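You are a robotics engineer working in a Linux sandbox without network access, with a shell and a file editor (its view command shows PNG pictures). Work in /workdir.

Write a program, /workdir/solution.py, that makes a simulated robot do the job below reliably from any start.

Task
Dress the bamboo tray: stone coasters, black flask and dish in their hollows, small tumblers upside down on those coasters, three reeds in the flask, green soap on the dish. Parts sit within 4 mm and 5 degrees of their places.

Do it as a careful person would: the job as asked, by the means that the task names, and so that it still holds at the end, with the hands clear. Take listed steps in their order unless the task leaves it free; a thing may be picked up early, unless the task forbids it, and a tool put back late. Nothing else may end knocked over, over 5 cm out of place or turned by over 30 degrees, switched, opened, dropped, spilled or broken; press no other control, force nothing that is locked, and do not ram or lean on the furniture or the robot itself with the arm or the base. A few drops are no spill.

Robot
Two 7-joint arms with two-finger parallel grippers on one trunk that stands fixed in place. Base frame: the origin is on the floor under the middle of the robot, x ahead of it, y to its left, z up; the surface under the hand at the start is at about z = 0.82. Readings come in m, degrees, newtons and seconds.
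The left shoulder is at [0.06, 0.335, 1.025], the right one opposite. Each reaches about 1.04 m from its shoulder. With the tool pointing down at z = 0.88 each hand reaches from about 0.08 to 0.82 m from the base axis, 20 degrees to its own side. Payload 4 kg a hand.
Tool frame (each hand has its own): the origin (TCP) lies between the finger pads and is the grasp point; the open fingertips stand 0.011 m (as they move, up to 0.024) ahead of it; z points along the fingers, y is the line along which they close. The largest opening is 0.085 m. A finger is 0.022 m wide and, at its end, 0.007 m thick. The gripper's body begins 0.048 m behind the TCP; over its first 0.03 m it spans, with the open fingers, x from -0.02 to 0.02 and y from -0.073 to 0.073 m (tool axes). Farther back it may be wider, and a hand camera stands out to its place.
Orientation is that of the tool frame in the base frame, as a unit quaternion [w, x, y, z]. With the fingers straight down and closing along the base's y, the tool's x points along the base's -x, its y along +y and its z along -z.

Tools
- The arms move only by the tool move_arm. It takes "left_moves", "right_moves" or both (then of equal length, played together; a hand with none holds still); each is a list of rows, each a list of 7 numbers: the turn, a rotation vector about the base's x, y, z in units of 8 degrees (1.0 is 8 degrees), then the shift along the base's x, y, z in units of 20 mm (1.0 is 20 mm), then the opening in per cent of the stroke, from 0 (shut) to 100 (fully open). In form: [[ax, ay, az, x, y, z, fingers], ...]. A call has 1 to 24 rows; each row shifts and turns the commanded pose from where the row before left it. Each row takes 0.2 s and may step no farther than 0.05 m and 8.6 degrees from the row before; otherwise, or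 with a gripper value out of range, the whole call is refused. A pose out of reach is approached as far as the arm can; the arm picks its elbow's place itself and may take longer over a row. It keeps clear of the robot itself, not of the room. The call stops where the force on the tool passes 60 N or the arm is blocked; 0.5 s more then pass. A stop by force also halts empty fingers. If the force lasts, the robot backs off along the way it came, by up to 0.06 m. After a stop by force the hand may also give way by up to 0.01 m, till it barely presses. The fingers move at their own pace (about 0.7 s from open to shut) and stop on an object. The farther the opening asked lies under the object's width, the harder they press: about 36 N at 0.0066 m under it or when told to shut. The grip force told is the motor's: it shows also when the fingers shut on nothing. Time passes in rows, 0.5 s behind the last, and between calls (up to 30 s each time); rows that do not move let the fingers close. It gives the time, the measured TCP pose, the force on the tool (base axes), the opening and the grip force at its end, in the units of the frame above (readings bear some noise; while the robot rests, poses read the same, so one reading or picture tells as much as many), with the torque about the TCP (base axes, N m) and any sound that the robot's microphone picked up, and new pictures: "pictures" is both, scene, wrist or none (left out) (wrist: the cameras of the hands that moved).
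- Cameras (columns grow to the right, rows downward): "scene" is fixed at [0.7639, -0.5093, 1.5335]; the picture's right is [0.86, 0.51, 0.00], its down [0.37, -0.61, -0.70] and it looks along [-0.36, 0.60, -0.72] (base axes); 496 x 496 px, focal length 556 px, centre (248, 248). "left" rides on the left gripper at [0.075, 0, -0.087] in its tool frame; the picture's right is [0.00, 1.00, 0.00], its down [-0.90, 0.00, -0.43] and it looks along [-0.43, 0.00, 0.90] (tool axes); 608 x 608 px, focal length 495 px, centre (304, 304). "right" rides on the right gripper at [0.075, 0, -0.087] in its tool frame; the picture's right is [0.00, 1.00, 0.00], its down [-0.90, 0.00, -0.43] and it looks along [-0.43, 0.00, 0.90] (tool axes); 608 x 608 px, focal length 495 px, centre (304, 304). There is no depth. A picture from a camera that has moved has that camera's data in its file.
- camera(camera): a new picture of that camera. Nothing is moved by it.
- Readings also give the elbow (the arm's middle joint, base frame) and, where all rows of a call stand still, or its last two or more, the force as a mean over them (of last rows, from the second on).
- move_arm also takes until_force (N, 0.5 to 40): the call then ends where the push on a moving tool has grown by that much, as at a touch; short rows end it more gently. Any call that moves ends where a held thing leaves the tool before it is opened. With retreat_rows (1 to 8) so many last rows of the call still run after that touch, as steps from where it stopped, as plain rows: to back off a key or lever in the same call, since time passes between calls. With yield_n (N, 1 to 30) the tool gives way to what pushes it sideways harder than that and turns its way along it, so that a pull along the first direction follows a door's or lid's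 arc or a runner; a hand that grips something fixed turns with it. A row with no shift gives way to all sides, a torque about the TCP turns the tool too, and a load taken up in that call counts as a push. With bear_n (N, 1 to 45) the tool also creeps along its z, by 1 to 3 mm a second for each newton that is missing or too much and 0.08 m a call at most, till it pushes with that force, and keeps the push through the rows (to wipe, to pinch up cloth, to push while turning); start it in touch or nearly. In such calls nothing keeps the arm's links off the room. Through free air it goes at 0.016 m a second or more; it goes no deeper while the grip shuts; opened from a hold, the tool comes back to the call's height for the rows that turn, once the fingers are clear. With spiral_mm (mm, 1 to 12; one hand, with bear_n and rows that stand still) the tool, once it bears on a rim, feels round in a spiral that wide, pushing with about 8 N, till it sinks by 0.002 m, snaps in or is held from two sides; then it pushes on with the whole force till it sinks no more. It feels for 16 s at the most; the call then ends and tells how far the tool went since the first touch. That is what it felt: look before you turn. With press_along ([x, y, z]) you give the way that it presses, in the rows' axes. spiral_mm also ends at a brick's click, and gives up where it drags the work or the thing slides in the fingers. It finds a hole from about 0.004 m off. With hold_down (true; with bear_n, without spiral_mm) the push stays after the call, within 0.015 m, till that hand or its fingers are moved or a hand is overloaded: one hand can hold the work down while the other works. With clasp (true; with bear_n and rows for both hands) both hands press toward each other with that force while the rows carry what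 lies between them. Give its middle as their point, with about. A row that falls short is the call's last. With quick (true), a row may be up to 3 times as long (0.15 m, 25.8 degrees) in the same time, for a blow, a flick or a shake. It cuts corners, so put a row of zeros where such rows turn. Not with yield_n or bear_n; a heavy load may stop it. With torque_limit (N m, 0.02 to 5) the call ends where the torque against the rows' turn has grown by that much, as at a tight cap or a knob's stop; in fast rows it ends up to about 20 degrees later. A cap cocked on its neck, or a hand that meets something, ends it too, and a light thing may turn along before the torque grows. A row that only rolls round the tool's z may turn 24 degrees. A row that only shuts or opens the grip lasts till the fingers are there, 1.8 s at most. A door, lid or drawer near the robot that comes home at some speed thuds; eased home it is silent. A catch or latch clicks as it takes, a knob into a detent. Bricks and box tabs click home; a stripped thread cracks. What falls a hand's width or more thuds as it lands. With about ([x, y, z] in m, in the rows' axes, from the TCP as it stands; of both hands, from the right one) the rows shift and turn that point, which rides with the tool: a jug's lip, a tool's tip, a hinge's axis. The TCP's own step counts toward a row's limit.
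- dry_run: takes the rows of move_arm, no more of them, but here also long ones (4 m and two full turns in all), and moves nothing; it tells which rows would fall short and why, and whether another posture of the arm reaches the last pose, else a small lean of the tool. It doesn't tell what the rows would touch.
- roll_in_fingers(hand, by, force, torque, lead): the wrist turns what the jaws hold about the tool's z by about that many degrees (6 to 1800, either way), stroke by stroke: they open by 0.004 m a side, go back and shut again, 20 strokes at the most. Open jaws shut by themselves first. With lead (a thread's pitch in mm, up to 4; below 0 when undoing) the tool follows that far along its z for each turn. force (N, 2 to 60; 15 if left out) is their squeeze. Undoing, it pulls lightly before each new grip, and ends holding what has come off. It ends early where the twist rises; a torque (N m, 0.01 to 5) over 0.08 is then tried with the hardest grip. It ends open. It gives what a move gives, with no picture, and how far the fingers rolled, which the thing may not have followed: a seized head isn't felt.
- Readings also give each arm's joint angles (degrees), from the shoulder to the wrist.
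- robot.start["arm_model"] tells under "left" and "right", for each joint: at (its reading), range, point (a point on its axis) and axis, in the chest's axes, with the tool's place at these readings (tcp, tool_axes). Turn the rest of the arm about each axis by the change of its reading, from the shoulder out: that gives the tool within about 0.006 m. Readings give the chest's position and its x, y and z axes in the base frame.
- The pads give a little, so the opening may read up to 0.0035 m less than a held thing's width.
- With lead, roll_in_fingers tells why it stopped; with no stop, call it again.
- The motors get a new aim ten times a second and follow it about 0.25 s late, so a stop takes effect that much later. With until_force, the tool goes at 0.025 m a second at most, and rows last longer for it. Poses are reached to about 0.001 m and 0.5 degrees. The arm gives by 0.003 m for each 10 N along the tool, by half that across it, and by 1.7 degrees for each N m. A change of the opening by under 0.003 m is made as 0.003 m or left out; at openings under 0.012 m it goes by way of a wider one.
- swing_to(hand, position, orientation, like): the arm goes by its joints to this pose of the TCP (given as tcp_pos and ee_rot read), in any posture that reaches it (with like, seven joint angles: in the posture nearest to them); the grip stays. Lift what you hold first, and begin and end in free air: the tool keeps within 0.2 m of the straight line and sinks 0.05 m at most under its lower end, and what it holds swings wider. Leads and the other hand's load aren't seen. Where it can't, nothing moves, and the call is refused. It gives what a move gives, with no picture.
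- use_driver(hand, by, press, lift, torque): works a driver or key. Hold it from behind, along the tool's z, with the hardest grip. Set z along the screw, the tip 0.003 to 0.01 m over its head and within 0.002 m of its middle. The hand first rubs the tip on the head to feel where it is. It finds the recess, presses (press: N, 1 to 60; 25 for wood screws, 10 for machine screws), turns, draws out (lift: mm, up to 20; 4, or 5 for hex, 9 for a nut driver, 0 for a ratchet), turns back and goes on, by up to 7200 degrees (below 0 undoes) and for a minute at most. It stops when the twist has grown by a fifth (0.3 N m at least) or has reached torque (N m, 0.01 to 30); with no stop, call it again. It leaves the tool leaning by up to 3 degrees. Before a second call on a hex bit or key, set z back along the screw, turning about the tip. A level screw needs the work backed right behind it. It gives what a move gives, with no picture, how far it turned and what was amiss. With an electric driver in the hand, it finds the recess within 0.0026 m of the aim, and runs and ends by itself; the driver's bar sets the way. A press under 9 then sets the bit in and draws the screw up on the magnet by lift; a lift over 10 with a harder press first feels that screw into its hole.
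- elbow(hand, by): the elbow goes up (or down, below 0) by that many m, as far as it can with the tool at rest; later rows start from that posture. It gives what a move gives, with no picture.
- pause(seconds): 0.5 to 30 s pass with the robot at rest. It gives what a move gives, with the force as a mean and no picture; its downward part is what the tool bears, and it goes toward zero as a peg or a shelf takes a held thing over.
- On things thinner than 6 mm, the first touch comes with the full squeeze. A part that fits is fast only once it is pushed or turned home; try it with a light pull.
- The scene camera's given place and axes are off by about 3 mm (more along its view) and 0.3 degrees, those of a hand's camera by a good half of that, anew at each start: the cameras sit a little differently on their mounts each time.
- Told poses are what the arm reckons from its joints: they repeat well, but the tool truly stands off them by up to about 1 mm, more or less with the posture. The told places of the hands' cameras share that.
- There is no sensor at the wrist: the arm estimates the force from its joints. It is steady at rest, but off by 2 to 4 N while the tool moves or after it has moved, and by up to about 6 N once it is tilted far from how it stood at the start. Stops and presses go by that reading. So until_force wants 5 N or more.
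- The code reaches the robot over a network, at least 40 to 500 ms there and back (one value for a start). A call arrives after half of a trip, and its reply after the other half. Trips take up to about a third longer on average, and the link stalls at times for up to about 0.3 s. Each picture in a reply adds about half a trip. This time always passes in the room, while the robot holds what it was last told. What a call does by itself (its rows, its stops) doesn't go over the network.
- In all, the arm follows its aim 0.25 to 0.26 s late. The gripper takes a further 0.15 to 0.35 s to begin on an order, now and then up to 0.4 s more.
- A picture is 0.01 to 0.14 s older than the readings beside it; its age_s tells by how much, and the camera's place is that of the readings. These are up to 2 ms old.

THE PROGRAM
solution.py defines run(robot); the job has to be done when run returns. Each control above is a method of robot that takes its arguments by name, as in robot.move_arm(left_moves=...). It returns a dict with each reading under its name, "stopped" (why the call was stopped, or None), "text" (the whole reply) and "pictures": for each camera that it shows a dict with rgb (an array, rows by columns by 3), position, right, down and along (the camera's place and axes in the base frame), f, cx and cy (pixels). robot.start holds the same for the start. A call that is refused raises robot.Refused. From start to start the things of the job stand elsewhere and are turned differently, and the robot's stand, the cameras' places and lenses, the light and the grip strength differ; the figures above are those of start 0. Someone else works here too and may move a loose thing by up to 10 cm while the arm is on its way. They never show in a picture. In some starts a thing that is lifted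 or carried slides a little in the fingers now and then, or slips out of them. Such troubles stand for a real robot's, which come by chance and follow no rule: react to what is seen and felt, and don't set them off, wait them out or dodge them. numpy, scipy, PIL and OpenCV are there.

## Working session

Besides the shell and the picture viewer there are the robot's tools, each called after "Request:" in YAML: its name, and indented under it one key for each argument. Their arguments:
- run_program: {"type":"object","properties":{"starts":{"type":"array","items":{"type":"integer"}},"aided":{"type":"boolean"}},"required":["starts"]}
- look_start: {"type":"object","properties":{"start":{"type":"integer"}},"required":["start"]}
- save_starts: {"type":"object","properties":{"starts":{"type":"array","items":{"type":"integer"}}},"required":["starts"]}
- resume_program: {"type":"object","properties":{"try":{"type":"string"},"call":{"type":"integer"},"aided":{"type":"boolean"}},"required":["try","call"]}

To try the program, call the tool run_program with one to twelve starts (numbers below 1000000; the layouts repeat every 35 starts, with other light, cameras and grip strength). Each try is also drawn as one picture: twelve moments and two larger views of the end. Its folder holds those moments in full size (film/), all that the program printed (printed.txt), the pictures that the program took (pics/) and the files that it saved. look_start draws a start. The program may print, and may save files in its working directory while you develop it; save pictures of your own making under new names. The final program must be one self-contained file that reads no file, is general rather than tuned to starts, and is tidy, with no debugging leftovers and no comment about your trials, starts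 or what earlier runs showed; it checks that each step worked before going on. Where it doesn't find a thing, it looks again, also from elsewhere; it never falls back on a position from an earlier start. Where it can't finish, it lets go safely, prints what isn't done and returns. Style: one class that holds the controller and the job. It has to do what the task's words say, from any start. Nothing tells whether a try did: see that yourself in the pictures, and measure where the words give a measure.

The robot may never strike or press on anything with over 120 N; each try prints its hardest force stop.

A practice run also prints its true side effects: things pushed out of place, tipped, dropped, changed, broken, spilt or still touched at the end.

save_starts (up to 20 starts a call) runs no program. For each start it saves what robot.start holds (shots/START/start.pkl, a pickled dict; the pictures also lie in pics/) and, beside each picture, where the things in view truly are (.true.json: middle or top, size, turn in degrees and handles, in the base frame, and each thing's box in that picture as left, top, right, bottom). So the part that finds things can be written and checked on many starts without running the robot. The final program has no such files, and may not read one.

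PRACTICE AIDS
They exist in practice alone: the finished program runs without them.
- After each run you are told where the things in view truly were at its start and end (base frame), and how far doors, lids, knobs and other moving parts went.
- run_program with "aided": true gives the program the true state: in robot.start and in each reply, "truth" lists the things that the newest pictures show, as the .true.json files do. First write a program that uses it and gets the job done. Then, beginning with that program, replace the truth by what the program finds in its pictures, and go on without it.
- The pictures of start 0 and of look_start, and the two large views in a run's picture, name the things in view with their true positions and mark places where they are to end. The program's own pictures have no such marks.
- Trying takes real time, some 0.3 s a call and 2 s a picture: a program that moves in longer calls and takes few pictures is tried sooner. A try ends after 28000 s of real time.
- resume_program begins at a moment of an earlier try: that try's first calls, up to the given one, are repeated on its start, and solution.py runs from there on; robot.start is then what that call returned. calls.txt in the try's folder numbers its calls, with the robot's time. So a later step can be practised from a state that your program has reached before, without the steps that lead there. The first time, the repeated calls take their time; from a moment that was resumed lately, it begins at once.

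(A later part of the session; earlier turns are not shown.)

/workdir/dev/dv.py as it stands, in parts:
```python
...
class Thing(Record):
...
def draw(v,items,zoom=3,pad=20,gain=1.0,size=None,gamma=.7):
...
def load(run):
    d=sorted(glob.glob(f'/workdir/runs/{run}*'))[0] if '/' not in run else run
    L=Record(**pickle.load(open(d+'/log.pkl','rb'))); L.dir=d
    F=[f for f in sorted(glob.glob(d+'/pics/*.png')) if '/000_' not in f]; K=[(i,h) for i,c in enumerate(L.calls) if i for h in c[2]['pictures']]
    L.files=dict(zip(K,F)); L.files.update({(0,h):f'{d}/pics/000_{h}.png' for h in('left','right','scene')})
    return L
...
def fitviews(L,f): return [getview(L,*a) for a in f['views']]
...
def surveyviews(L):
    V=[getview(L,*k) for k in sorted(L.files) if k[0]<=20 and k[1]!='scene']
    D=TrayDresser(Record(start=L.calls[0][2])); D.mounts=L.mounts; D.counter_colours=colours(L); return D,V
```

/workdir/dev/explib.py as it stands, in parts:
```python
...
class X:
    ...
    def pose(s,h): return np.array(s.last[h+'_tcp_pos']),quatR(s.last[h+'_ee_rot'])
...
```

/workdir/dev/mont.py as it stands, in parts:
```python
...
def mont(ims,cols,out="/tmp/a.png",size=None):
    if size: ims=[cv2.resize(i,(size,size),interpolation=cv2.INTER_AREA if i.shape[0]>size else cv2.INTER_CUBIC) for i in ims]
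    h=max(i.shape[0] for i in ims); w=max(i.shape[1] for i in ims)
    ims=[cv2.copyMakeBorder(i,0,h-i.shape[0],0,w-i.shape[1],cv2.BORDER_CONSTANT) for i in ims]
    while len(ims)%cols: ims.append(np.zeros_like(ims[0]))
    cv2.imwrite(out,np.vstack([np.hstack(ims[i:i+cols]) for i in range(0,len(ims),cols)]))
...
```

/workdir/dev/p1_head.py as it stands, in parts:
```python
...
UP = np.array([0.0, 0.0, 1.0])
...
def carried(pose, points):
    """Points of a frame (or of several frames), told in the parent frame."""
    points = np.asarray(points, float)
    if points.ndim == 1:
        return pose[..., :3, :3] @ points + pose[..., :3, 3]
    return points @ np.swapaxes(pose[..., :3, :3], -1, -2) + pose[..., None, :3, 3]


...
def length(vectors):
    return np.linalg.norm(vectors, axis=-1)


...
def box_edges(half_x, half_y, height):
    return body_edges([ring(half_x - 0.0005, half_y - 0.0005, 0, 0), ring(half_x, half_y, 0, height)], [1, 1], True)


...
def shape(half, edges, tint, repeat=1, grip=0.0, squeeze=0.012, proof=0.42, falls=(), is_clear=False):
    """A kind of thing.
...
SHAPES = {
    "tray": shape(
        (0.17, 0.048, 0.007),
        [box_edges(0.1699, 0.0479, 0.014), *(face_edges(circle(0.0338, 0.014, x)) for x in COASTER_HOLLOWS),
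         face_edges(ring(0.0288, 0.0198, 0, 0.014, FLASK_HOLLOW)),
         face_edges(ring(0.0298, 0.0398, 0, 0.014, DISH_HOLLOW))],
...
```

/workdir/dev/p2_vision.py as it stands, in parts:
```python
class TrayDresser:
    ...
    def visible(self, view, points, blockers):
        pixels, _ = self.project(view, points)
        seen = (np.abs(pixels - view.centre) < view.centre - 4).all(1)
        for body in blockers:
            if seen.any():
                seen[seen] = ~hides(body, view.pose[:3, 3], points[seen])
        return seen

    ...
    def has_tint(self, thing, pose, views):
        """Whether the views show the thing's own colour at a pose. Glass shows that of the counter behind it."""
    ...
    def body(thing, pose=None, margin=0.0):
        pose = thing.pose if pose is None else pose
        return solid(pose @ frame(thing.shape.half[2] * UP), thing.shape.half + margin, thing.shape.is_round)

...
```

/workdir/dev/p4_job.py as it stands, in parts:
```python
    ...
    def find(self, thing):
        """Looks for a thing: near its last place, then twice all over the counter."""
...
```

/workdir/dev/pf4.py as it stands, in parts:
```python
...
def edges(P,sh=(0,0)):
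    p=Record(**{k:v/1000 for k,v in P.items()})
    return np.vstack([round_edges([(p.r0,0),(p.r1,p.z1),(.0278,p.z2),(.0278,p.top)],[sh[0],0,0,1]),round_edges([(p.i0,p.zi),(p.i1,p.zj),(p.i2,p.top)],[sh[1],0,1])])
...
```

View /workdir/runs/017_start27/film.png

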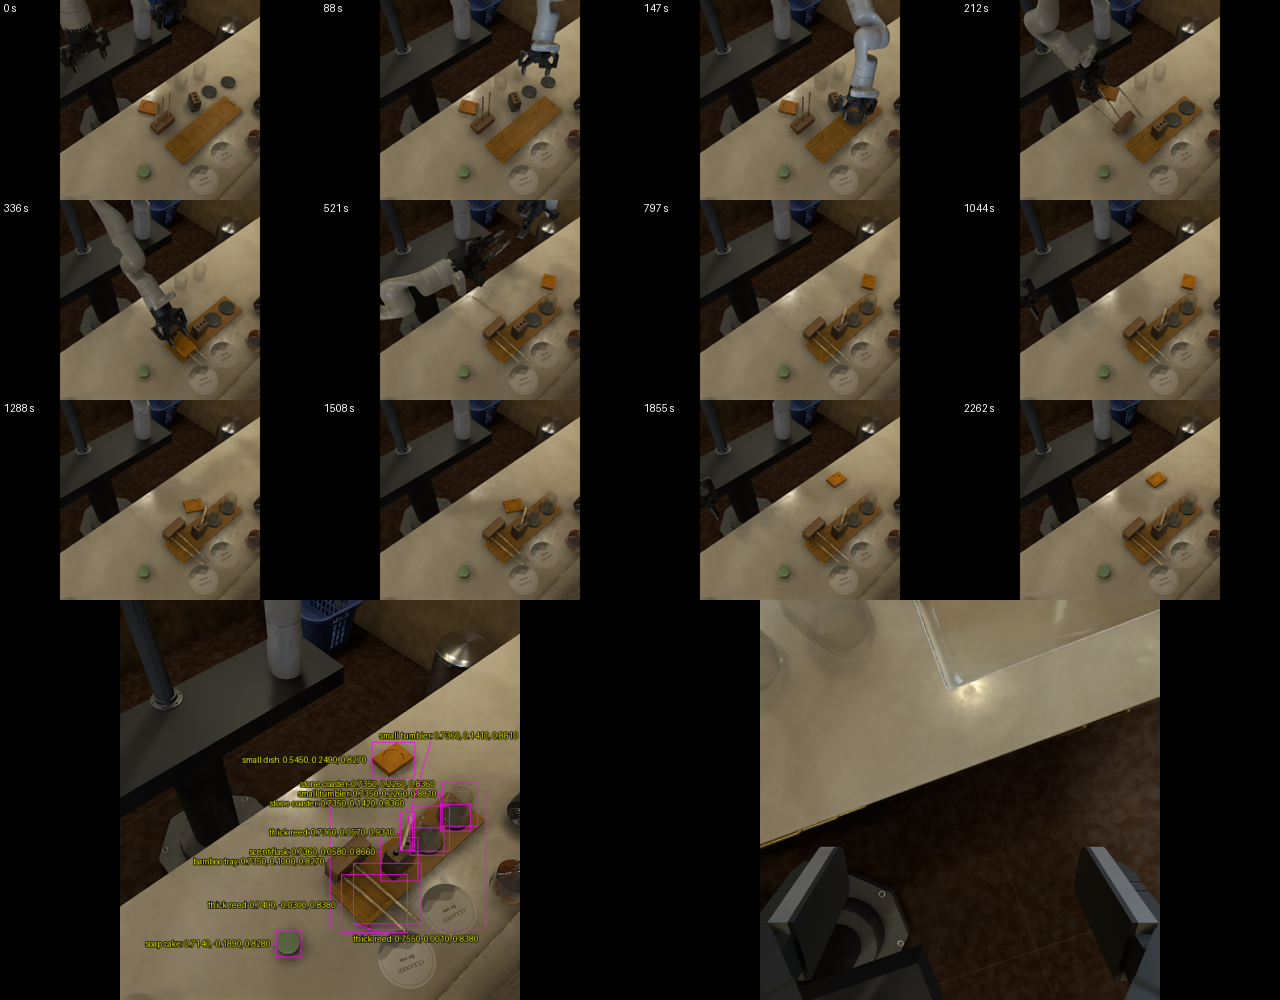

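```bash
cd /workdir/dev && cat dv.py; cat tail.py | head -120
```

```text
import sys,time,pickle,json,glob
import numpy as np
from mont import mont
from fit0 import truth_of,tpose
exec(''.join(open('/workdir/dev/'+f).read() for f in('p1_head.py','p2_vision.py','p3_motion.py','p4_job.py')))
np.set_printoptions(precision=2,suppress=True,linewidth=200)
class Thing(Record):
    __eq__=object.__eq__; __hash__=object.__hash__
def draw(v,items,zoom=3,pad=20,gain=1.0,size=None,gamma=.7):
    D=TrayDresser; S=[]
    for e,p,cl in items:
        a,b=D.outline(e,p,v.pose[:3,3],cl); a,b=D.project(v,a)[0],D.project(v,b)[0]
        S+=[np.linspace(x,y,max(1,int(length(x-y)/4)),endpoint=False) for x,y in zip(a,b)]
    UV=np.vstack(S); lo=np.clip(UV.min(0)-pad,0,560).astype(int); hi=np.clip(UV.max(0)+pad,40,607).astype(int)
    im=v.image[lo[1]:hi[1],lo[0]:hi[0]]
    if size: zoom=size/max(im.shape[:2])
    im=255*(np.clip(im*gain,0,255)/255)**gamma
    im=cv2.resize(im.astype(np.uint8),None,fx=zoom,fy=zoom,interpolation=cv2.INTER_CUBIC)
    for u in UV:
        q=((u-lo+.5)*zoom).astype(int); cv2.circle(im,(int(q[0]),int(q[1])),1 if zoom>3 else 0,(0,255,255),-1)
    return np.ascontiguousarray(im[...,::-1])

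def load(run):
    d=sorted(glob.glob(f'/workdir/runs/{run}*'))[0] if '/' not in run else run
    L=Record(**pickle.load(open(d+'/log.pkl','rb'))); L.dir=d
    F=[f for f in sorted(glob.glob(d+'/pics/*.png')) if '/000_' not in f]; K=[(i,h) for i,c in enumerate(L.calls) if i for h in c[2]['pictures']]
    L.files=dict(zip(K,F)); L.files.update({(0,h):f'{d}/pics/000_{h}.png' for h in('left','right','scene')})
    return L
def getview(L,call,hand,pose=None,blockers=None):
    r=dict(L.calls[call][2]); r['pictures']={hand:dict(r['pictures'][hand],rgb=cv2.imread(L.files[call,hand])[...,::-1].copy())}
    D=TrayDresser(Record(start=r)); D.mounts=L.mounts; v=D.view(hand); v.call=call
    if blockers is not None: v.blockers=[Record(**b) for b in blockers]
    return v
def fitviews(L,f): return [getview(L,*a) for a in f['views']]
def showfits(L,pred,size=480,cols=4,which='pose',**kw):
    ims=[]
    for f in L.fits:
        if pred(f):
            v=getview(L,*f['views'][-1]); S=SHAPES[f['kind']]
            im=draw(v,[(S.edges,f[which],S.is_clear)],size=size,**kw)
            cv2.putText(im,'%d %s %.2f'%(f['call'],f['kind'],f['support']),(3,14),0,.5,(0,0,255),1); ims.append(im)
    return ims
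def truths(L,call,kind):
    from_names={'tray': 'bamboo tray', 'stand': 'reed stand', 'coaster': 'stone coaster', 'flask': 'scent flask','dish': 'small dish', 'soap': 'soap cake', 'tumbler': 'small tumbler', 'reed': 'thick reed'}
    return [t for t in L.calls[call][2].get('truth') or [] if t['name']==from_names[kind]]
def plane(v,pose,z,w,h,res,gain=1.,gamma=.6,grid=True,ax=(0,1)):
    a=(np.arange(int(w/res))+.5)*res-w/2; b=(np.arange(int(h/res))+.5)*res-h/2
    X=np.zeros((len(b),len(a),3))+z; X[...,ax[0]]+=a[None]; X[...,ax[1]]-=b[:,None]
    uv=TrayDresser.project(v,X@pose[:3,:3].T+pose[:3,3])[0].astype(np.float32); im=cv2.remap(v.image,uv,None,cv2.INTER_CUBIC)
    im=np.ascontiguousarray((255*(np.clip(im*gain,0,255)/255)**gamma).astype(np.uint8)[...,::-1])
    if grid:
        for x in np.arange(-200,200,1):
            for y in np.arange(-200,200,1):
                if abs(x)<w*500 and abs(y)<h*500 and (x%5==0 or y%5==0):
                    cv2.circle(im,(int((x/1000+w/2)/res),int((y/1000+h/2)/res)),1 if x%5==0 and y%5==0 else 0,(0,0,255) if x==0 or y==0 else (0,255,0),-1)
    return im
def colours(L):
    out={}
    for h in SIDES:
        px=np.vstack([cv2.imread(L.files[k])[:350:8,::8,::-1].reshape(-1,3) for k in L.files if k[1]==h and k[0]<=20]).astype(float)
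        out[h]=np.median(px[px[:,1]>np.median(px[:,1])],0)
    return out
def surveyviews(L):
    V=[getview(L,*k) for k in sorted(L.files) if k[0]<=20 and k[1]!='scene']
    D=TrayDresser(Record(start=L.calls[0][2])); D.mounts=L.mounts; D.counter_colours=colours(L); return D,V


# ================================================================ development logging
import pickle, time, traceback
NAMES = {'tray': 'bamboo tray', 'stand': 'reed stand', 'coaster': 'stone coaster', 'flask': 'scent flask',
         'dish': 'small dish', 'soap': 'soap cake', 'tumbler': 'small tumbler', 'reed': 'thick reed'}
np.set_printoptions(precision=1, suppress=True, linewidth=220)


class Spy:
    def __init__(self, robot, say):
        self.robot, self.start, self.Refused, self.calls, self.say = robot, robot.start, robot.Refused, [], say
        self.keep('start', {}, robot.start)

    def keep(self, name, args, reply):
        slim = dict(reply)
        slim['pictures'] = {c: {k: v for k, v in p.items() if k != 'rgb'} for c, p in (reply.get('pictures') or {}).items()}
        self.calls.append((name, args, slim))

    def __getattr__(self, name):
        def call(**args):
            reply = getattr(self.robot, name)(**args)
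            self.keep(name, args, reply)
            if 'left the tool' in (reply.get('stopped') or ''):
                self.say('!! SLIP', [reply[h + '_tcp_pos'] for h in SIDES if h + '_moves' in args])
            elif reply.get('stopped') and 'changed by as much' in reply['stopped']:
                pass
            elif reply.get('stopped'):
                self.say('!! STOP', reply['stopped'][:110], [reply[h + '_force'] for h in SIDES if h + '_moves' in args])
            for line in reply['text'].split('\n'):
                if any(w in line.lower() for w in ('sound', 'thud', 'short', 'heard')) and 'stopped' not in line:
                    self.say('!! TEXT', line[:200])
            return reply
        return call


class Logged(TrayDresser):
    fits, quiet = [], False

    def say(self, *a):
        print('%3d %5.1f' % (len(self.robot.calls) - 1, self.readings['time']), *a, file=self.out, flush=True)

    def truth(self, thing, pose):
        c = self.body(thing, pose).pose[:3, 3]
        T = [t for t in self.readings.get('truth') or [] if t['name'] == NAMES[thing.kind] and 'centre' in t]
        if not T:
            return ''
        t = min(T, key=lambda t: length(c - t['centre']))
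        return 'E%s T%s' % ((c - t['centre']) * 1000, t.get('tilt'))

    def logfit(self, thing, views, spread, anchor, guess, pose, support):
        start = thing.pose if guess is None else guess
        if guess is None and (thing.kind != 'tray' or support < .55 or length((pose - start)[:3, 3]) > .003):
            A = frame(start[:3, 3]) if anchor is None else anchor
            d = twist_between(np.eye(4), inverse(A) @ pose @ inverse(start) @ A)
            self.say('   fit', thing.kind + '*' * bool(self.holder(thing)), '%.2f' % support, d[:3] * 1000, np.degrees(d[3:]),
                     'tilt %.1f' % angle(pose[:3, 2], UP), self.truth(thing, pose))
        self.fits.append(dict(kind=thing.kind, name=thing.number, views=[(v.call, v.hand, v.pose, v.blockers) for v in views], spread=spread, anchor=anchor,
                              start=start, pose=pose.copy(), support=support, guess=guess is not None, held=self.holder(thing), call=len(self.robot.calls) - 1,
                              others=[vars(self.body(o)) for o in self.known() if o is not thing]))

    def fit(self, thing, views, spread, anchor=None, guess=None):
        pose, support = super().fit(thing, views, spread, anchor, guess)
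        if not self.quiet:
            self.logfit(thing, views, spread, anchor, guess, pose, support)
        return pose, support

    def fit_leaning(self, thing, views, spread, anchor, leans):
        self.quiet = True
        pose, support = super().fit_leaning(thing, views, spread, anchor, leans)
        self.quiet = False
        self.logfit(thing, views, spread, anchor, None, pose, support)
        return pose, support

    def confirm(self, thing, views):
        ok = super().confirm(thing, views)
        if not ok:
            self.say('!! confirm failed', thing.kind, 'views', len(views), 'tint', bool(views) and self.has_tint(thing, thing.pose, views))
        elif thing.is_handled and thing.base is thing.seat.base:
            m = self.misfit(thing)
            self.say('!!' if m > .85 else '  ', 'misfit', thing.kind, '%.2f' % m)
        return ok

    def correct_height(self, view, error):
        super().correct_height(view, error)
        if abs(error) > .0009:
            self.say('   height', view.hand, '%.1f' % (1000 * self.height_errors[view.hand]))

    def view(self, hand):
        v = super().view(hand)
        v.call = len(self.robot.calls) - 1
        return v

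    def move(self, hand, *poses, **o):
        ok = super().move(hand, *poses, **o)
        miss = twist_between(poses[-1], self.tools[hand])
        q = np.array(self.readings[hand + '_joint angles'])
        if 'until_force' in o:
            self.say('   feel', ok, miss[:3] * 1000, 'F', self.readings[hand + '_force'])
        elif not ok and not (length(miss[:2]) < .003 and -.009 < miss[2] < 0):
            self.say('!! move', hand, ok, 'miss', miss[:3] * 1000, np.degrees(miss[3:]), 'q', q, 'model', self.posture(hand, poses[-1])[:7])
        return ok

    def set_fingers(self, hand, opening):
        super().set_fingers(hand, opening)
        r = self.readings
        self.say('   fingers', hand, '%.1f ->' % (opening * 1000), r[hand + '_gripper_width'], r[hand + '_finger_force'], r[hand + '_force'])

    def plan_take(self, thing):
        cost, hand, g = result = super().plan_take(thing)
        if self.holder(thing):
            pass
        elif hand:
            t = thing.pose @ inverse(g.pose)
            self.say('!!' * int(cost > DETOUR) + 'plan', thing.kind, hand, 'cost %.1f' % cost, 'w %.0f' % (g.width * 1000), 'at', thing.pose[:3, 3] * 1000,
                     'az %.0f lean %.0f' % (np.degrees(np.arctan2(t[1, 0], t[0, 0])), np.degrees(np.arctan2(t[2, 0], -t[2, 2]))))
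        else:
            self.say('!! no plan', thing.kind)
        return result
```

```bash
cd /workdir/dev && cat > k1.py <<'E'
from dv import *
L=load('017_start27')
F=[f for f in L.fits if f['kind']=='stand' and f['call']<=20]
for f in F: print(f['start'][:3,3]*1000,f['pose'][:3,3]*1000,'%.2f'%f['support'])
D,V=surveyviews(L)
for c in L.calls[:21]:
    for t in c[2].get('truth') or []:
        if t['name']=='reed stand': tt=t
print(tt)
ims=[cv2.resize(np.ascontiguousarray((255*(v.image/255)**.7).astype(np.uint8)[...,::-1]),(400,400)) for v in V]
mont(ims,5)
E
python k1.py
```

```text
[613.51 -15.49 820.  ] [614.2  -14.92 820.  ] 0.54
[819.01 427.01 820.  ] [819.75 427.6  820.  ] 0.27
[847.51 430.01 820.  ] [846.36 430.88 820.  ] 0.27
[819.01 442.01 820.  ] [819.35 441.47 820.  ] 0.28
[844.51 443.51 820.  ] [844.43 443.53 820.  ] 0.29
[882.01 377.51 820.  ] [882.98 376.29 820.  ] 0.23
[882.01 368.51 820.  ] [883.3  368.97 820.  ] 0.24
[852.01 353.51 820.  ] [854.77 355.9  820.  ] 0.23
[406.51  89.51 820.  ] [407.69  90.37 820.  ] 0.19
[778.51 614.51 820.  ] [778.17 615.59 820.  ] 0.50
[435.01 605.51 820.  ] [435.04 606.46 820.  ] 0.64
[807.01 353.51 820.  ] [807.41 351.61 820.  ] 0.30
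[492.01 505.01 820.  ] [491.91 504.86 820.  ] 0.25
[882.01 353.51 820.  ] [883.68 349.74 820.  ] 0.21
[406.51  71.51 820.  ] [407.72  71.82 820.  ] 0.18
{'name': 'reed stand', 'centre': [0.614, -0.015, 0.837], 'size': [0.092, 0.044, 0.034], 'yaw': -89.0, 'tilt': 0, 'foot_top_z': [0.82, 0.854]}
```

View /tmp/a.png

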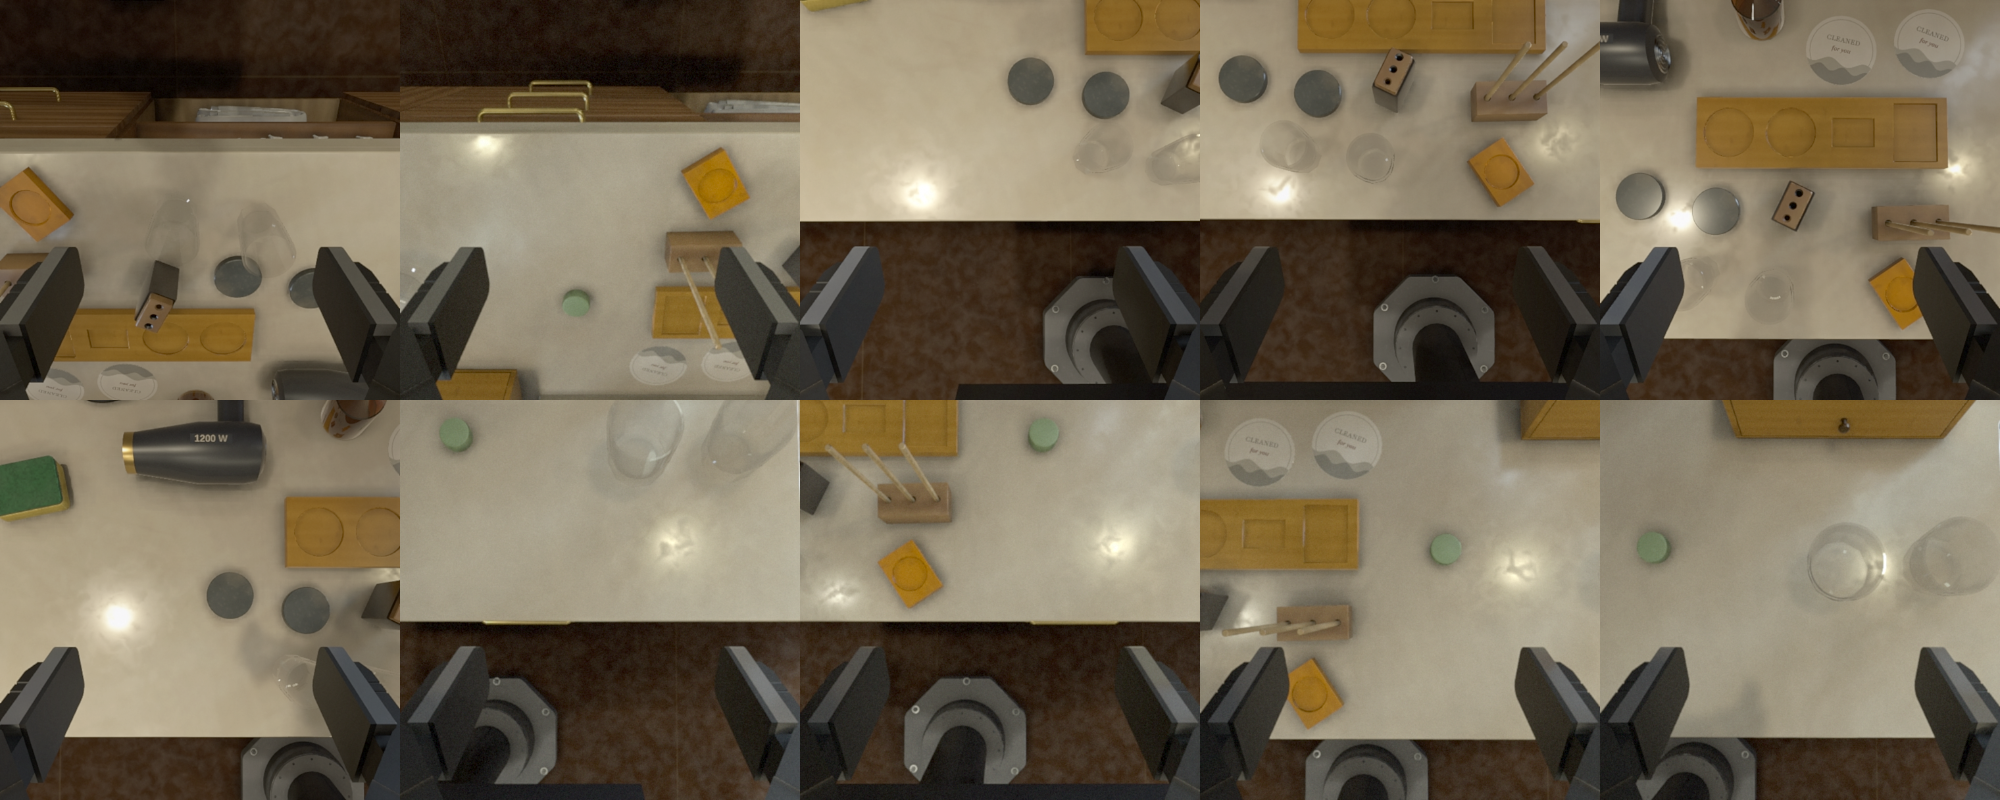

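```bash
cd /workdir/dev && cat > k2.py <<'E'
from dv import *
import collections
names={'tray': 'bamboo tray', 'stand': 'reed stand', 'coaster': 'stone coaster', 'flask': 'scent flask','dish': 'small dish', 'soap': 'soap cake', 'tumbler': 'small tumbler'}
R=collections.defaultdict(list)
for d in sorted(glob.glob('/workdir/runs/01[2-7]_start*')):
    try: L=load(d); D,V=surveyviews(L)
    except Exception as e: print(d,e); continue
    T=[t for c in L.calls[:21] for t in c[2].get('truth') or [] if 'centre' in t]
    for f in L.fits:
        if f['call']<=20 and f['guess'] and f['support']>.3:
            th=Thing(kind=f['kind'],shape=SHAPES[f['kind']],base=None,pose=f['pose'])
            c=D.body(th).pose[:3,3]
            true=min([length(c-t['centre']) for t in T if t['name']==names[f['kind']]]+[1])<.006
            ins=carried(f['pose'],(D.scatter[:60,:3]*.5+UP)*th.shape.half)
            vis=[D.visible(v,ins,v.blockers).mean() for v in V]
            R[f['kind']].append((true,f['support'],sum(vis),max(vis),D.has_tint(th,f['pose'],V),d[-11:],(c[:2]*1000).round()))
pickle.dump(dict(R),open('/tmp/k2.pkl','wb'))
for k,r in R.items():
    t=[x for x in r if x[0]]; fz=sorted([x for x in r if not x[0] and x[4]],key=lambda x:-x[1])
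    print(k,len(t),'true support',np.percentile([x[1] for x in t],[0,5,50]),'vis sum',np.percentile([x[2] for x in t],[0,5,50]),'max',np.percentile([x[3] for x in t],[0,5,50]),'tint fails',sum(not x[4] for x in t))
    for x in fz[:7]: print('    false %.2f sum %.2f max %.2f'%x[1:4],x[5],x[6])
E
python k2.py
```

```text
/workdir/runs/015_start11 [Errno 2] No such file or directory: '/workdir/runs/015_start11/log.pkl'
/workdir/runs/016_start11 [Errno 2] No such file or directory: '/workdir/runs/016_start11/log.pkl'
tray 34 true support [0.45 0.48 0.61] vis sum [3.27 3.68 4.62] max [0.93 0.93 1.  ] tint fails 0
    false 0.41 sum 4.97 max 1.00 017_start25 [ 685. -134.]
    false 0.41 sum 4.10 max 1.00 /012_start1 [776.  43.]
    false 0.41 sum 4.10 max 1.00 /013_start1 [776.  43.]
    false 0.40 sum 4.15 max 1.00 /012_start1 [ 772. -125.]
    false 0.40 sum 4.10 max 1.00 /013_start1 [ 772. -124.]
    false 0.40 sum 4.98 max 1.00 /013_start8 [678.  92.]
    false 0.40 sum 5.23 max 1.00 014_start17 [682. 118.]
stand 37 true support [0.47 0.51 0.61] vis sum [3.07 3.54 4.83] max [1. 1. 1.] tint fails 0
    false 0.64 sum 0.93 max 0.80 017_start27 [435. 606.]
    false 0.48 sum 5.40 max 1.00 014_start67 [ 669. -185.]
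    false 0.48 sum 5.35 max 1.00 017_start86 [ 657. -195.]
    false 0.47 sum 3.93 max 1.00 /013_start8 [ 576. -110.]
    false 0.46 sum 5.17 max 1.00 013_start16 [ 657. -194.]
    false 0.44 sum 5.17 max 1.00 17_start102 [ 668. -190.]
    false 0.44 sum 3.07 max 1.00 /012_start4 [537. -78.]
coaster 102 true support [0.57 0.59 0.74] vis sum [3.07 4.05 5.  ] max [1. 1. 1.] tint fails 0
    false 0.42 sum 2.03 max 0.87 014_start67 [ 908. -222.]
    false 0.42 sum 2.03 max 0.87 014_start67 [ 908. -222.]
    false 0.41 sum 4.07 max 1.00 /012_start0 [ 770. -117.]
    false 0.41 sum 4.07 max 1.00 /012_start0 [ 770. -117.]
    false 0.41 sum 2.00 max 1.00 017_start86 [ 725. -587.]
    false 0.41 sum 2.00 max 1.00 017_start86 [ 725. -587.]
    false 0.40 sum 2.00 max 1.00 /013_start7 [812.  60.]
flask 36 true support [0.42 0.45 0.58] vis sum [2.43 3.15 4.62] max [1. 1. 1.] tint fails 0
    false 0.45 sum 4.87 max 1.00 017_start86 [ 660. -107.]
    false 0.45 sum 3.90 max 1.00 017_start25 [506. 116.]
    false 0.44 sum 3.87 max 1.00 014_start67 [664. -92.]
    false 0.43 sum 4.83 max 1.00 /013_start1 [ 665. -106.]
    false 0.41 sum 4.85 max 1.00 014_start51 [ 660. -105.]
    false 0.41 sum 2.60 max 1.00 /013_start7 [ 759. -168.]
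    false 0.40 sum 4.80 max 1.00 013_start16 [ 660. -106.]
dish 34 true support [0.56 0.59 0.67] vis sum [3.07 3.34 4.56] max [1. 1. 1.] tint fails 0
    false 0.51 sum 1.13 max 0.85 /012_start1 [ 940. -488.]
    false 0.48 sum 1.18 max 0.87 /013_start1 [ 940. -486.]
    false 0.47 sum 1.25 max 0.97 /012_start1 [ 940. -480.]
    false 0.45 sum 1.00 max 1.00 017_start46 [ 836. -474.]
    false 0.44 sum 1.28 max 0.97 /013_start1 [ 940. -480.]
    false 0.42 sum 1.03 max 1.00 017_start18 [ 836. -531.]
    false 0.41 sum 1.92 max 1.00 014_start15 [ 838. -438.]
soap 34 true support [0.5  0.56 0.68] vis sum [3.  4.  4.7] max [1. 1. 1.] tint fails 0
    false 0.42 sum 1.00 max 1.00 013_start32 [842. 434.]
    false 0.38 sum 1.00 max 1.00 013_start32 [831. 433.]
    false 0.37 sum 1.87 max 1.00 014_start13 [739. 492.]
    false 0.37 sum 1.00 max 1.00 017_start36 [844. 434.]
    false 0.37 sum 1.00 max 1.00 17_start102 [838. 440.]
    false 0.37 sum 1.00 max 1.00 013_start28 [843. 432.]
    false 0.37 sum 1.00 max 1.00 /012_start1 [844. 436.]
tumbler 102 true support [0.39 0.43 0.51] vis sum [2.52 3.54 4.47] max [1. 1. 1.] tint fails 0
    false 0.36 sum 1.73 max 1.00 013_start20 [ 722. -431.]
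    false 0.36 sum 1.73 max 1.00 013_start20 [ 722. -431.]
    false 0.35 sum 1.13 max 1.00 013_start20 [ 763. -573.]
    false 0.35 sum 1.08 max 0.97 017_start21 [935.  18.]
    false 0.35 sum 1.08 max 0.97 017_start21 [935.  18.]
    false 0.34 sum 2.00 max 1.00 017_start46 [ 618. -482.]
    false 0.34 sum 2.00 max 1.00 017_start46 [ 618. -482.]
```

```bash
cd /workdir/dev && cat > k3.py <<'E'
import pickle,collections,numpy as np
R=pickle.load(open('/tmp/k2.pkl','rb'))
for k,r in R.items():
    by=collections.defaultdict(list)
    for x in r: by[x[5]].append(x)
    out=[]
    for d,xs in by.items():
        t=[x for x in xs if x[0]]
        if not t: print('none',k,d); continue
        for name,m in(('plain',lambda x:x[1]),('w',lambda x:x[1]*x[2]/(x[2]+.5))):
            best=collections.defaultdict(float)
            for x in t: 
                key=tuple((x[6]/30).round()); best[key]=max(best[key],m(x))
            fz=[x for x in xs if not x[0] and x[4]]
            far=[x for x in fz if min(np.linalg.norm(x[6]-y[6]) for y in t)>25]
            near=[x for x in fz if min(np.linalg.norm(x[6]-y[6]) for y in t)<=25]
            tm=max(best.values()) if k not in('coaster','tumbler') else min(best.values())
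            out.append((name,round(tm-max([m(x) for x in far]+[.3]),2),round(tm-max([m(x) for x in near]+[.3]),2),d))
    for name in('plain','w'):
        print(k,name,'far',[(o[1],o[3]) for o in sorted([o for o in out if o[0]==name],key=lambda o:o[1])[:3]],'near',[(o[2],o[3]) for o in sorted([o for o in out if o[0]==name],key=lambda o:o[2])[:3]])
E
python k3.py | sed 's/np.float64//g'
cat > k4.py <<'E'
from dv import *
ims=[]
for run in('017_start27','017_start86','017_start25'):
    L=load(run)
    F=[f for f in L.fits if f['kind']=='stand' and not f['guess'] and f['support']>.3]
    if run=='017_start27':
        f=[f for f in L.fits if f['kind']=='stand'][0]; V=fitviews(L,f)
        for i in(3,4,7): ims.append(draw(V[i],[(SHAPES['stand'].edges[:1],f['pose'],True),(box_edges(.046,.022,.034),f['pose'],False)],size=500,pad=8,gain=1.2))
    else:
        for f in F[:1]+F[-2:]:
            print(run,f['call'],f['support']); v=fitviews(L,f)[-1]; ims.append(draw(v,[(SHAPES['stand'].edges,f['pose'],False)],size=500,pad=8,gain=1.2))
mont(ims,3)
E
python k4.py
```

```text
tray plain far [(np.float32(0.13), '013_start28'), ((0.17), '014_start33'), (np.float32(0.19), '013_start32')] near [(np.float32(0.15), '013_start28'), ((0.17), '014_start33'), (np.float32(0.19), '013_start32')]
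tray w far [((0.1), '013_start28'), ((0.11), '014_start33'), ((0.14), '013_start32')] near [((0.1), '013_start28'), ((0.11), '014_start33'), ((0.14), '013_start32')]
stand plain far [((-0.1), '017_start27'), ((0.17), '014_start10'), ((0.19), '/012_start3')] near [((0.15), '/012_start4'), ((0.15), '013_start20'), ((0.15), '/014_start9')]
stand w far [((0.07), '017_start27'), ((0.13), '014_start10'), ((0.15), '/012_start6')] near [((0.13), '/012_start4'), ((0.13), '014_start10'), ((0.13), '/014_start9')]
coaster plain far [((0.18), '/012_start5'), ((0.18), '/013_start5'), ((0.21), '014_start33')] near [((0.27), '/012_start5'), ((0.27), '/013_start5'), ((0.29), '014_start33')]
coaster w far [((0.16), '/012_start5'), ((0.16), '/013_start5'), ((0.22), '014_start33')] near [((0.21), '/012_start5'), ((0.21), '/013_start5'), ((0.23), '014_start33')]
flask plain far [((0.16), '014_start33'), ((0.18), '013_start32'), ((0.19), '014_start11')] near [((0.16), '013_start32'), ((0.16), '014_start33'), ((0.19), '013_start16')]
flask w far [((0.11), '014_start33'), ((0.13), '013_start32'), ((0.15), '014_start11')] near [((0.11), '014_start33'), ((0.13), '013_start32'), ((0.15), '014_start11')]
dish plain far [((0.21), '014_start10'), ((0.22), '014_start15'), ((0.23), '/012_start1')] near [((0.26), '014_start10'), ((0.27), '/012_start6'), ((0.3), '/014_start9')]
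dish w far [((0.2), '/012_start6'), ((0.2), '014_start10'), ((0.23), '/012_start0')] near [((0.2), '/012_start6'), ((0.2), '014_start10'), ((0.23), '/012_start0')]
soap plain far [((0.17), '014_start10'), ((0.2), '013_start28'), ((0.22), '/012_start6')] near [((0.2), '014_start10'), ((0.26), '/012_start6'), ((0.27), '013_start28')]
soap w far [((0.15), '014_start10'), ((0.21), '/012_start6'), ((0.22), '013_start28')] near [((0.15), '014_start10'), ((0.21), '/012_start6'), ((0.22), '013_start28')]
tumbler plain far [((0.09), '/012_start6'), ((0.09), '017_start21'), ((0.12), '/012_start0')] near [((0.09), '/012_start6'), ((0.12), '/012_start0'), ((0.13), '/012_start3')]
tumbler w far [((0.04), '/012_start6'), ((0.06), '/012_start0'), ((0.08), '/012_start5')] near [((0.04), '/012_start6'), ((0.06), '/012_start0'), ((0.08), '/012_start5')]
017_start86 152 0.87078565
017_start86 212 0.9040685
017_start86 214 0.94208264
017_start25 176 0.8198511
017_start25 220 0.87142396
017_start25 222 0.8924671
```

View /tmp/a.png

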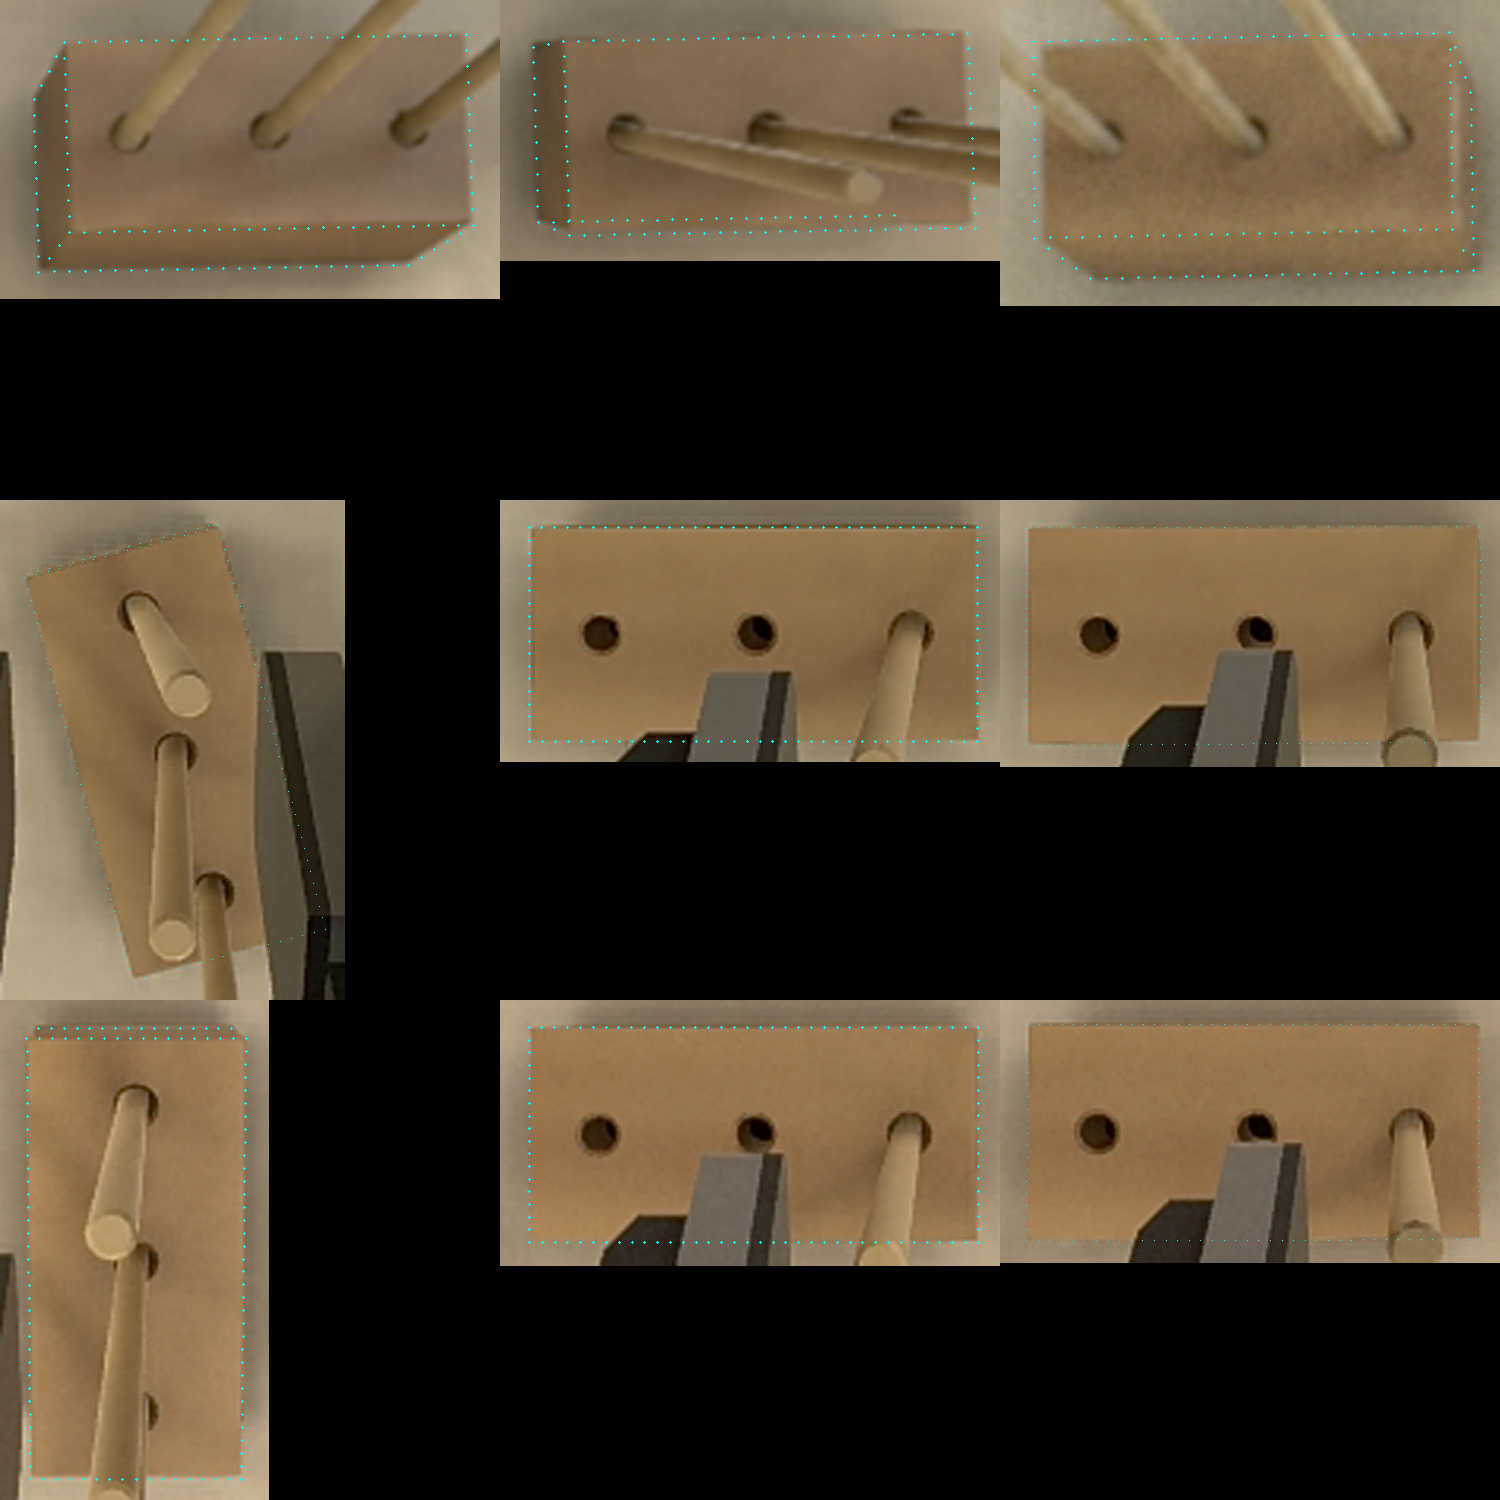

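```bash
cd /workdir/dev && cat > k5.py <<'E'
from dv import *
import collections
R=collections.defaultdict(list)
for d in sorted(glob.glob('/workdir/runs/01[47]_start*')):
    if d.endswith('017_start27') or d.endswith('014_start13'): continue
    L=load(d)
    for f in L.fits:
        if not f['guess'] and (d[-11:].find('17_')>=0 or f['kind'] not in('flask','dish','tumbler')):
            R[f['kind'],bool(f['held']),len(f['views'])>1 and not f['held']].append((round(float(f['support']),2),d[14:],f['call']))
for k in sorted(R):
    r=sorted(R[k]); print(k,len(r),np.percentile([x[0] for x in r],[2,10,50]),r[:4])
E
python k5.py
```

```text
('coaster', False, False) 108 [0.68 0.74 0.82] [(0.58, '014_start14', 38), (0.68, '014_start17', 24), (0.68, '014_start67', 39), (0.69, '014_start67', 37)]
('coaster', True, False) 72 [0.66 0.69 0.76] [(0.65, '014_start67', 32), (0.66, '014_start10', 33), (0.67, '014_start17', 32), (0.67, '017_start18', 30)]
('dish', False, False) 42 [0.72 0.81 0.91] [(0.68, '017_start23', 105), (0.73, '017_start23', 79), (0.78, '017_start26', 83), (0.8, '017_start23', 81)]
('dish', False, True) 18 [0.81 0.84 0.88] [(0.8, '017_start26', 261), (0.83, '017_start26', 261), (0.85, '017_start23', 258), (0.85, '017_start23', 258)]
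('dish', True, False) 20 [0.57 0.62 0.73] [(0.57, '017_start23', 97), (0.58, '017_start23', 90), (0.63, '017_start23', 95), (0.64, '017_start23', 88)]
('flask', False, False) 106 [0.6  0.69 0.79] [(0.54, '017_start23', 76), (0.54, '017_start23', 234), (0.6, '017_start23', 62), (0.61, '017_start23', 60)]
('flask', False, True) 36 [0.6  0.64 0.73] [(0.6, '017_start23', 258), (0.6, '017_start23', 258), (0.61, '017_start23', 258), (0.61, '017_start23', 258)]
('flask', True, False) 20 [0.62 0.68 0.78] [(0.6, '017_start23', 70), (0.64, '017_start23', 68), (0.68, '017_start102', 86), (0.7, '017_start102', 69)]
('reed', False, False) 168 [0.62 0.67 0.75] [(0.54, '017_start23', 197), (0.57, '017_start26', 171), (0.6, '014_start9', 162), (0.62, '014_start9', 206)]
('reed', False, True) 55 [0.66 0.72 0.78] [(0.62, '017_start23', 258), (0.66, '014_start33', 273), (0.67, '017_start18', 237), (0.68, '014_start9', 244)]
('reed', True, False) 71 [0.47 0.59 0.69] [(0.42, '014_start9', 191), (0.42, '014_start9', 212), (0.54, '017_start23', 203), (0.54, '017_start23', 223)]
('soap', False, False) 54 [0.63 0.67 0.79] [(0.57, '017_start23', 238), (0.63, '014_start14', 257), (0.65, '014_start10', 237), (0.66, '014_start11', 181)]
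('soap', False, True) 20 [0.75 0.77 0.88] [(0.75, '017_start26', 261), (0.75, '017_start86', 253), (0.77, '014_start17', 254), (0.79, '017_start46', 299)]
('soap', True, False) 36 [0.65 0.71 0.8 ] [(0.64, '017_start23', 246), (0.66, '014_start9', 234), (0.69, '014_start9', 232), (0.71, '017_start23', 244)]
('stand', False, False) 119 [0.64 0.68 0.84] [(0.61, '017_start23', 197), (0.64, '014_start10', 173), (0.64, '014_start67', 197), (0.64, '014_start9', 162)]
('tray', False, False) 645 [0.69 0.75 0.87] [(0.47, '017_start23', 90), (0.58, '014_start11', 106), (0.62, '014_start11', 104), (0.62, '017_start23', 88)]
('tray', False, True) 157 [0.65 0.77 0.87] [(0.0, '014_start11', 203), (0.0, '014_start11', 222), (0.63, '014_start67', 135), (0.65, '014_start10', 254)]
('tumbler', False, False) 59 [0.19 0.52 0.66] [(0.12, '017_start46', 173), (0.14, '017_start46', 171), (0.45, '017_start23', 109), (0.48, '017_start23', 107)]
('tumbler', False, True) 18 [0.44 0.5  0.64] [(0.42, '017_start23', 258), (0.49, '017_start23', 258), (0.51, '017_start26', 261), (0.53, '017_start26', 261)]
('tumbler', True, False) 95 [0.36 0.47 0.59] [(0.27, '017_start46', 165), (0.32, '017_start46', 163), (0.36, '017_start46', 155), (0.38, '017_start46', 151)]
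```

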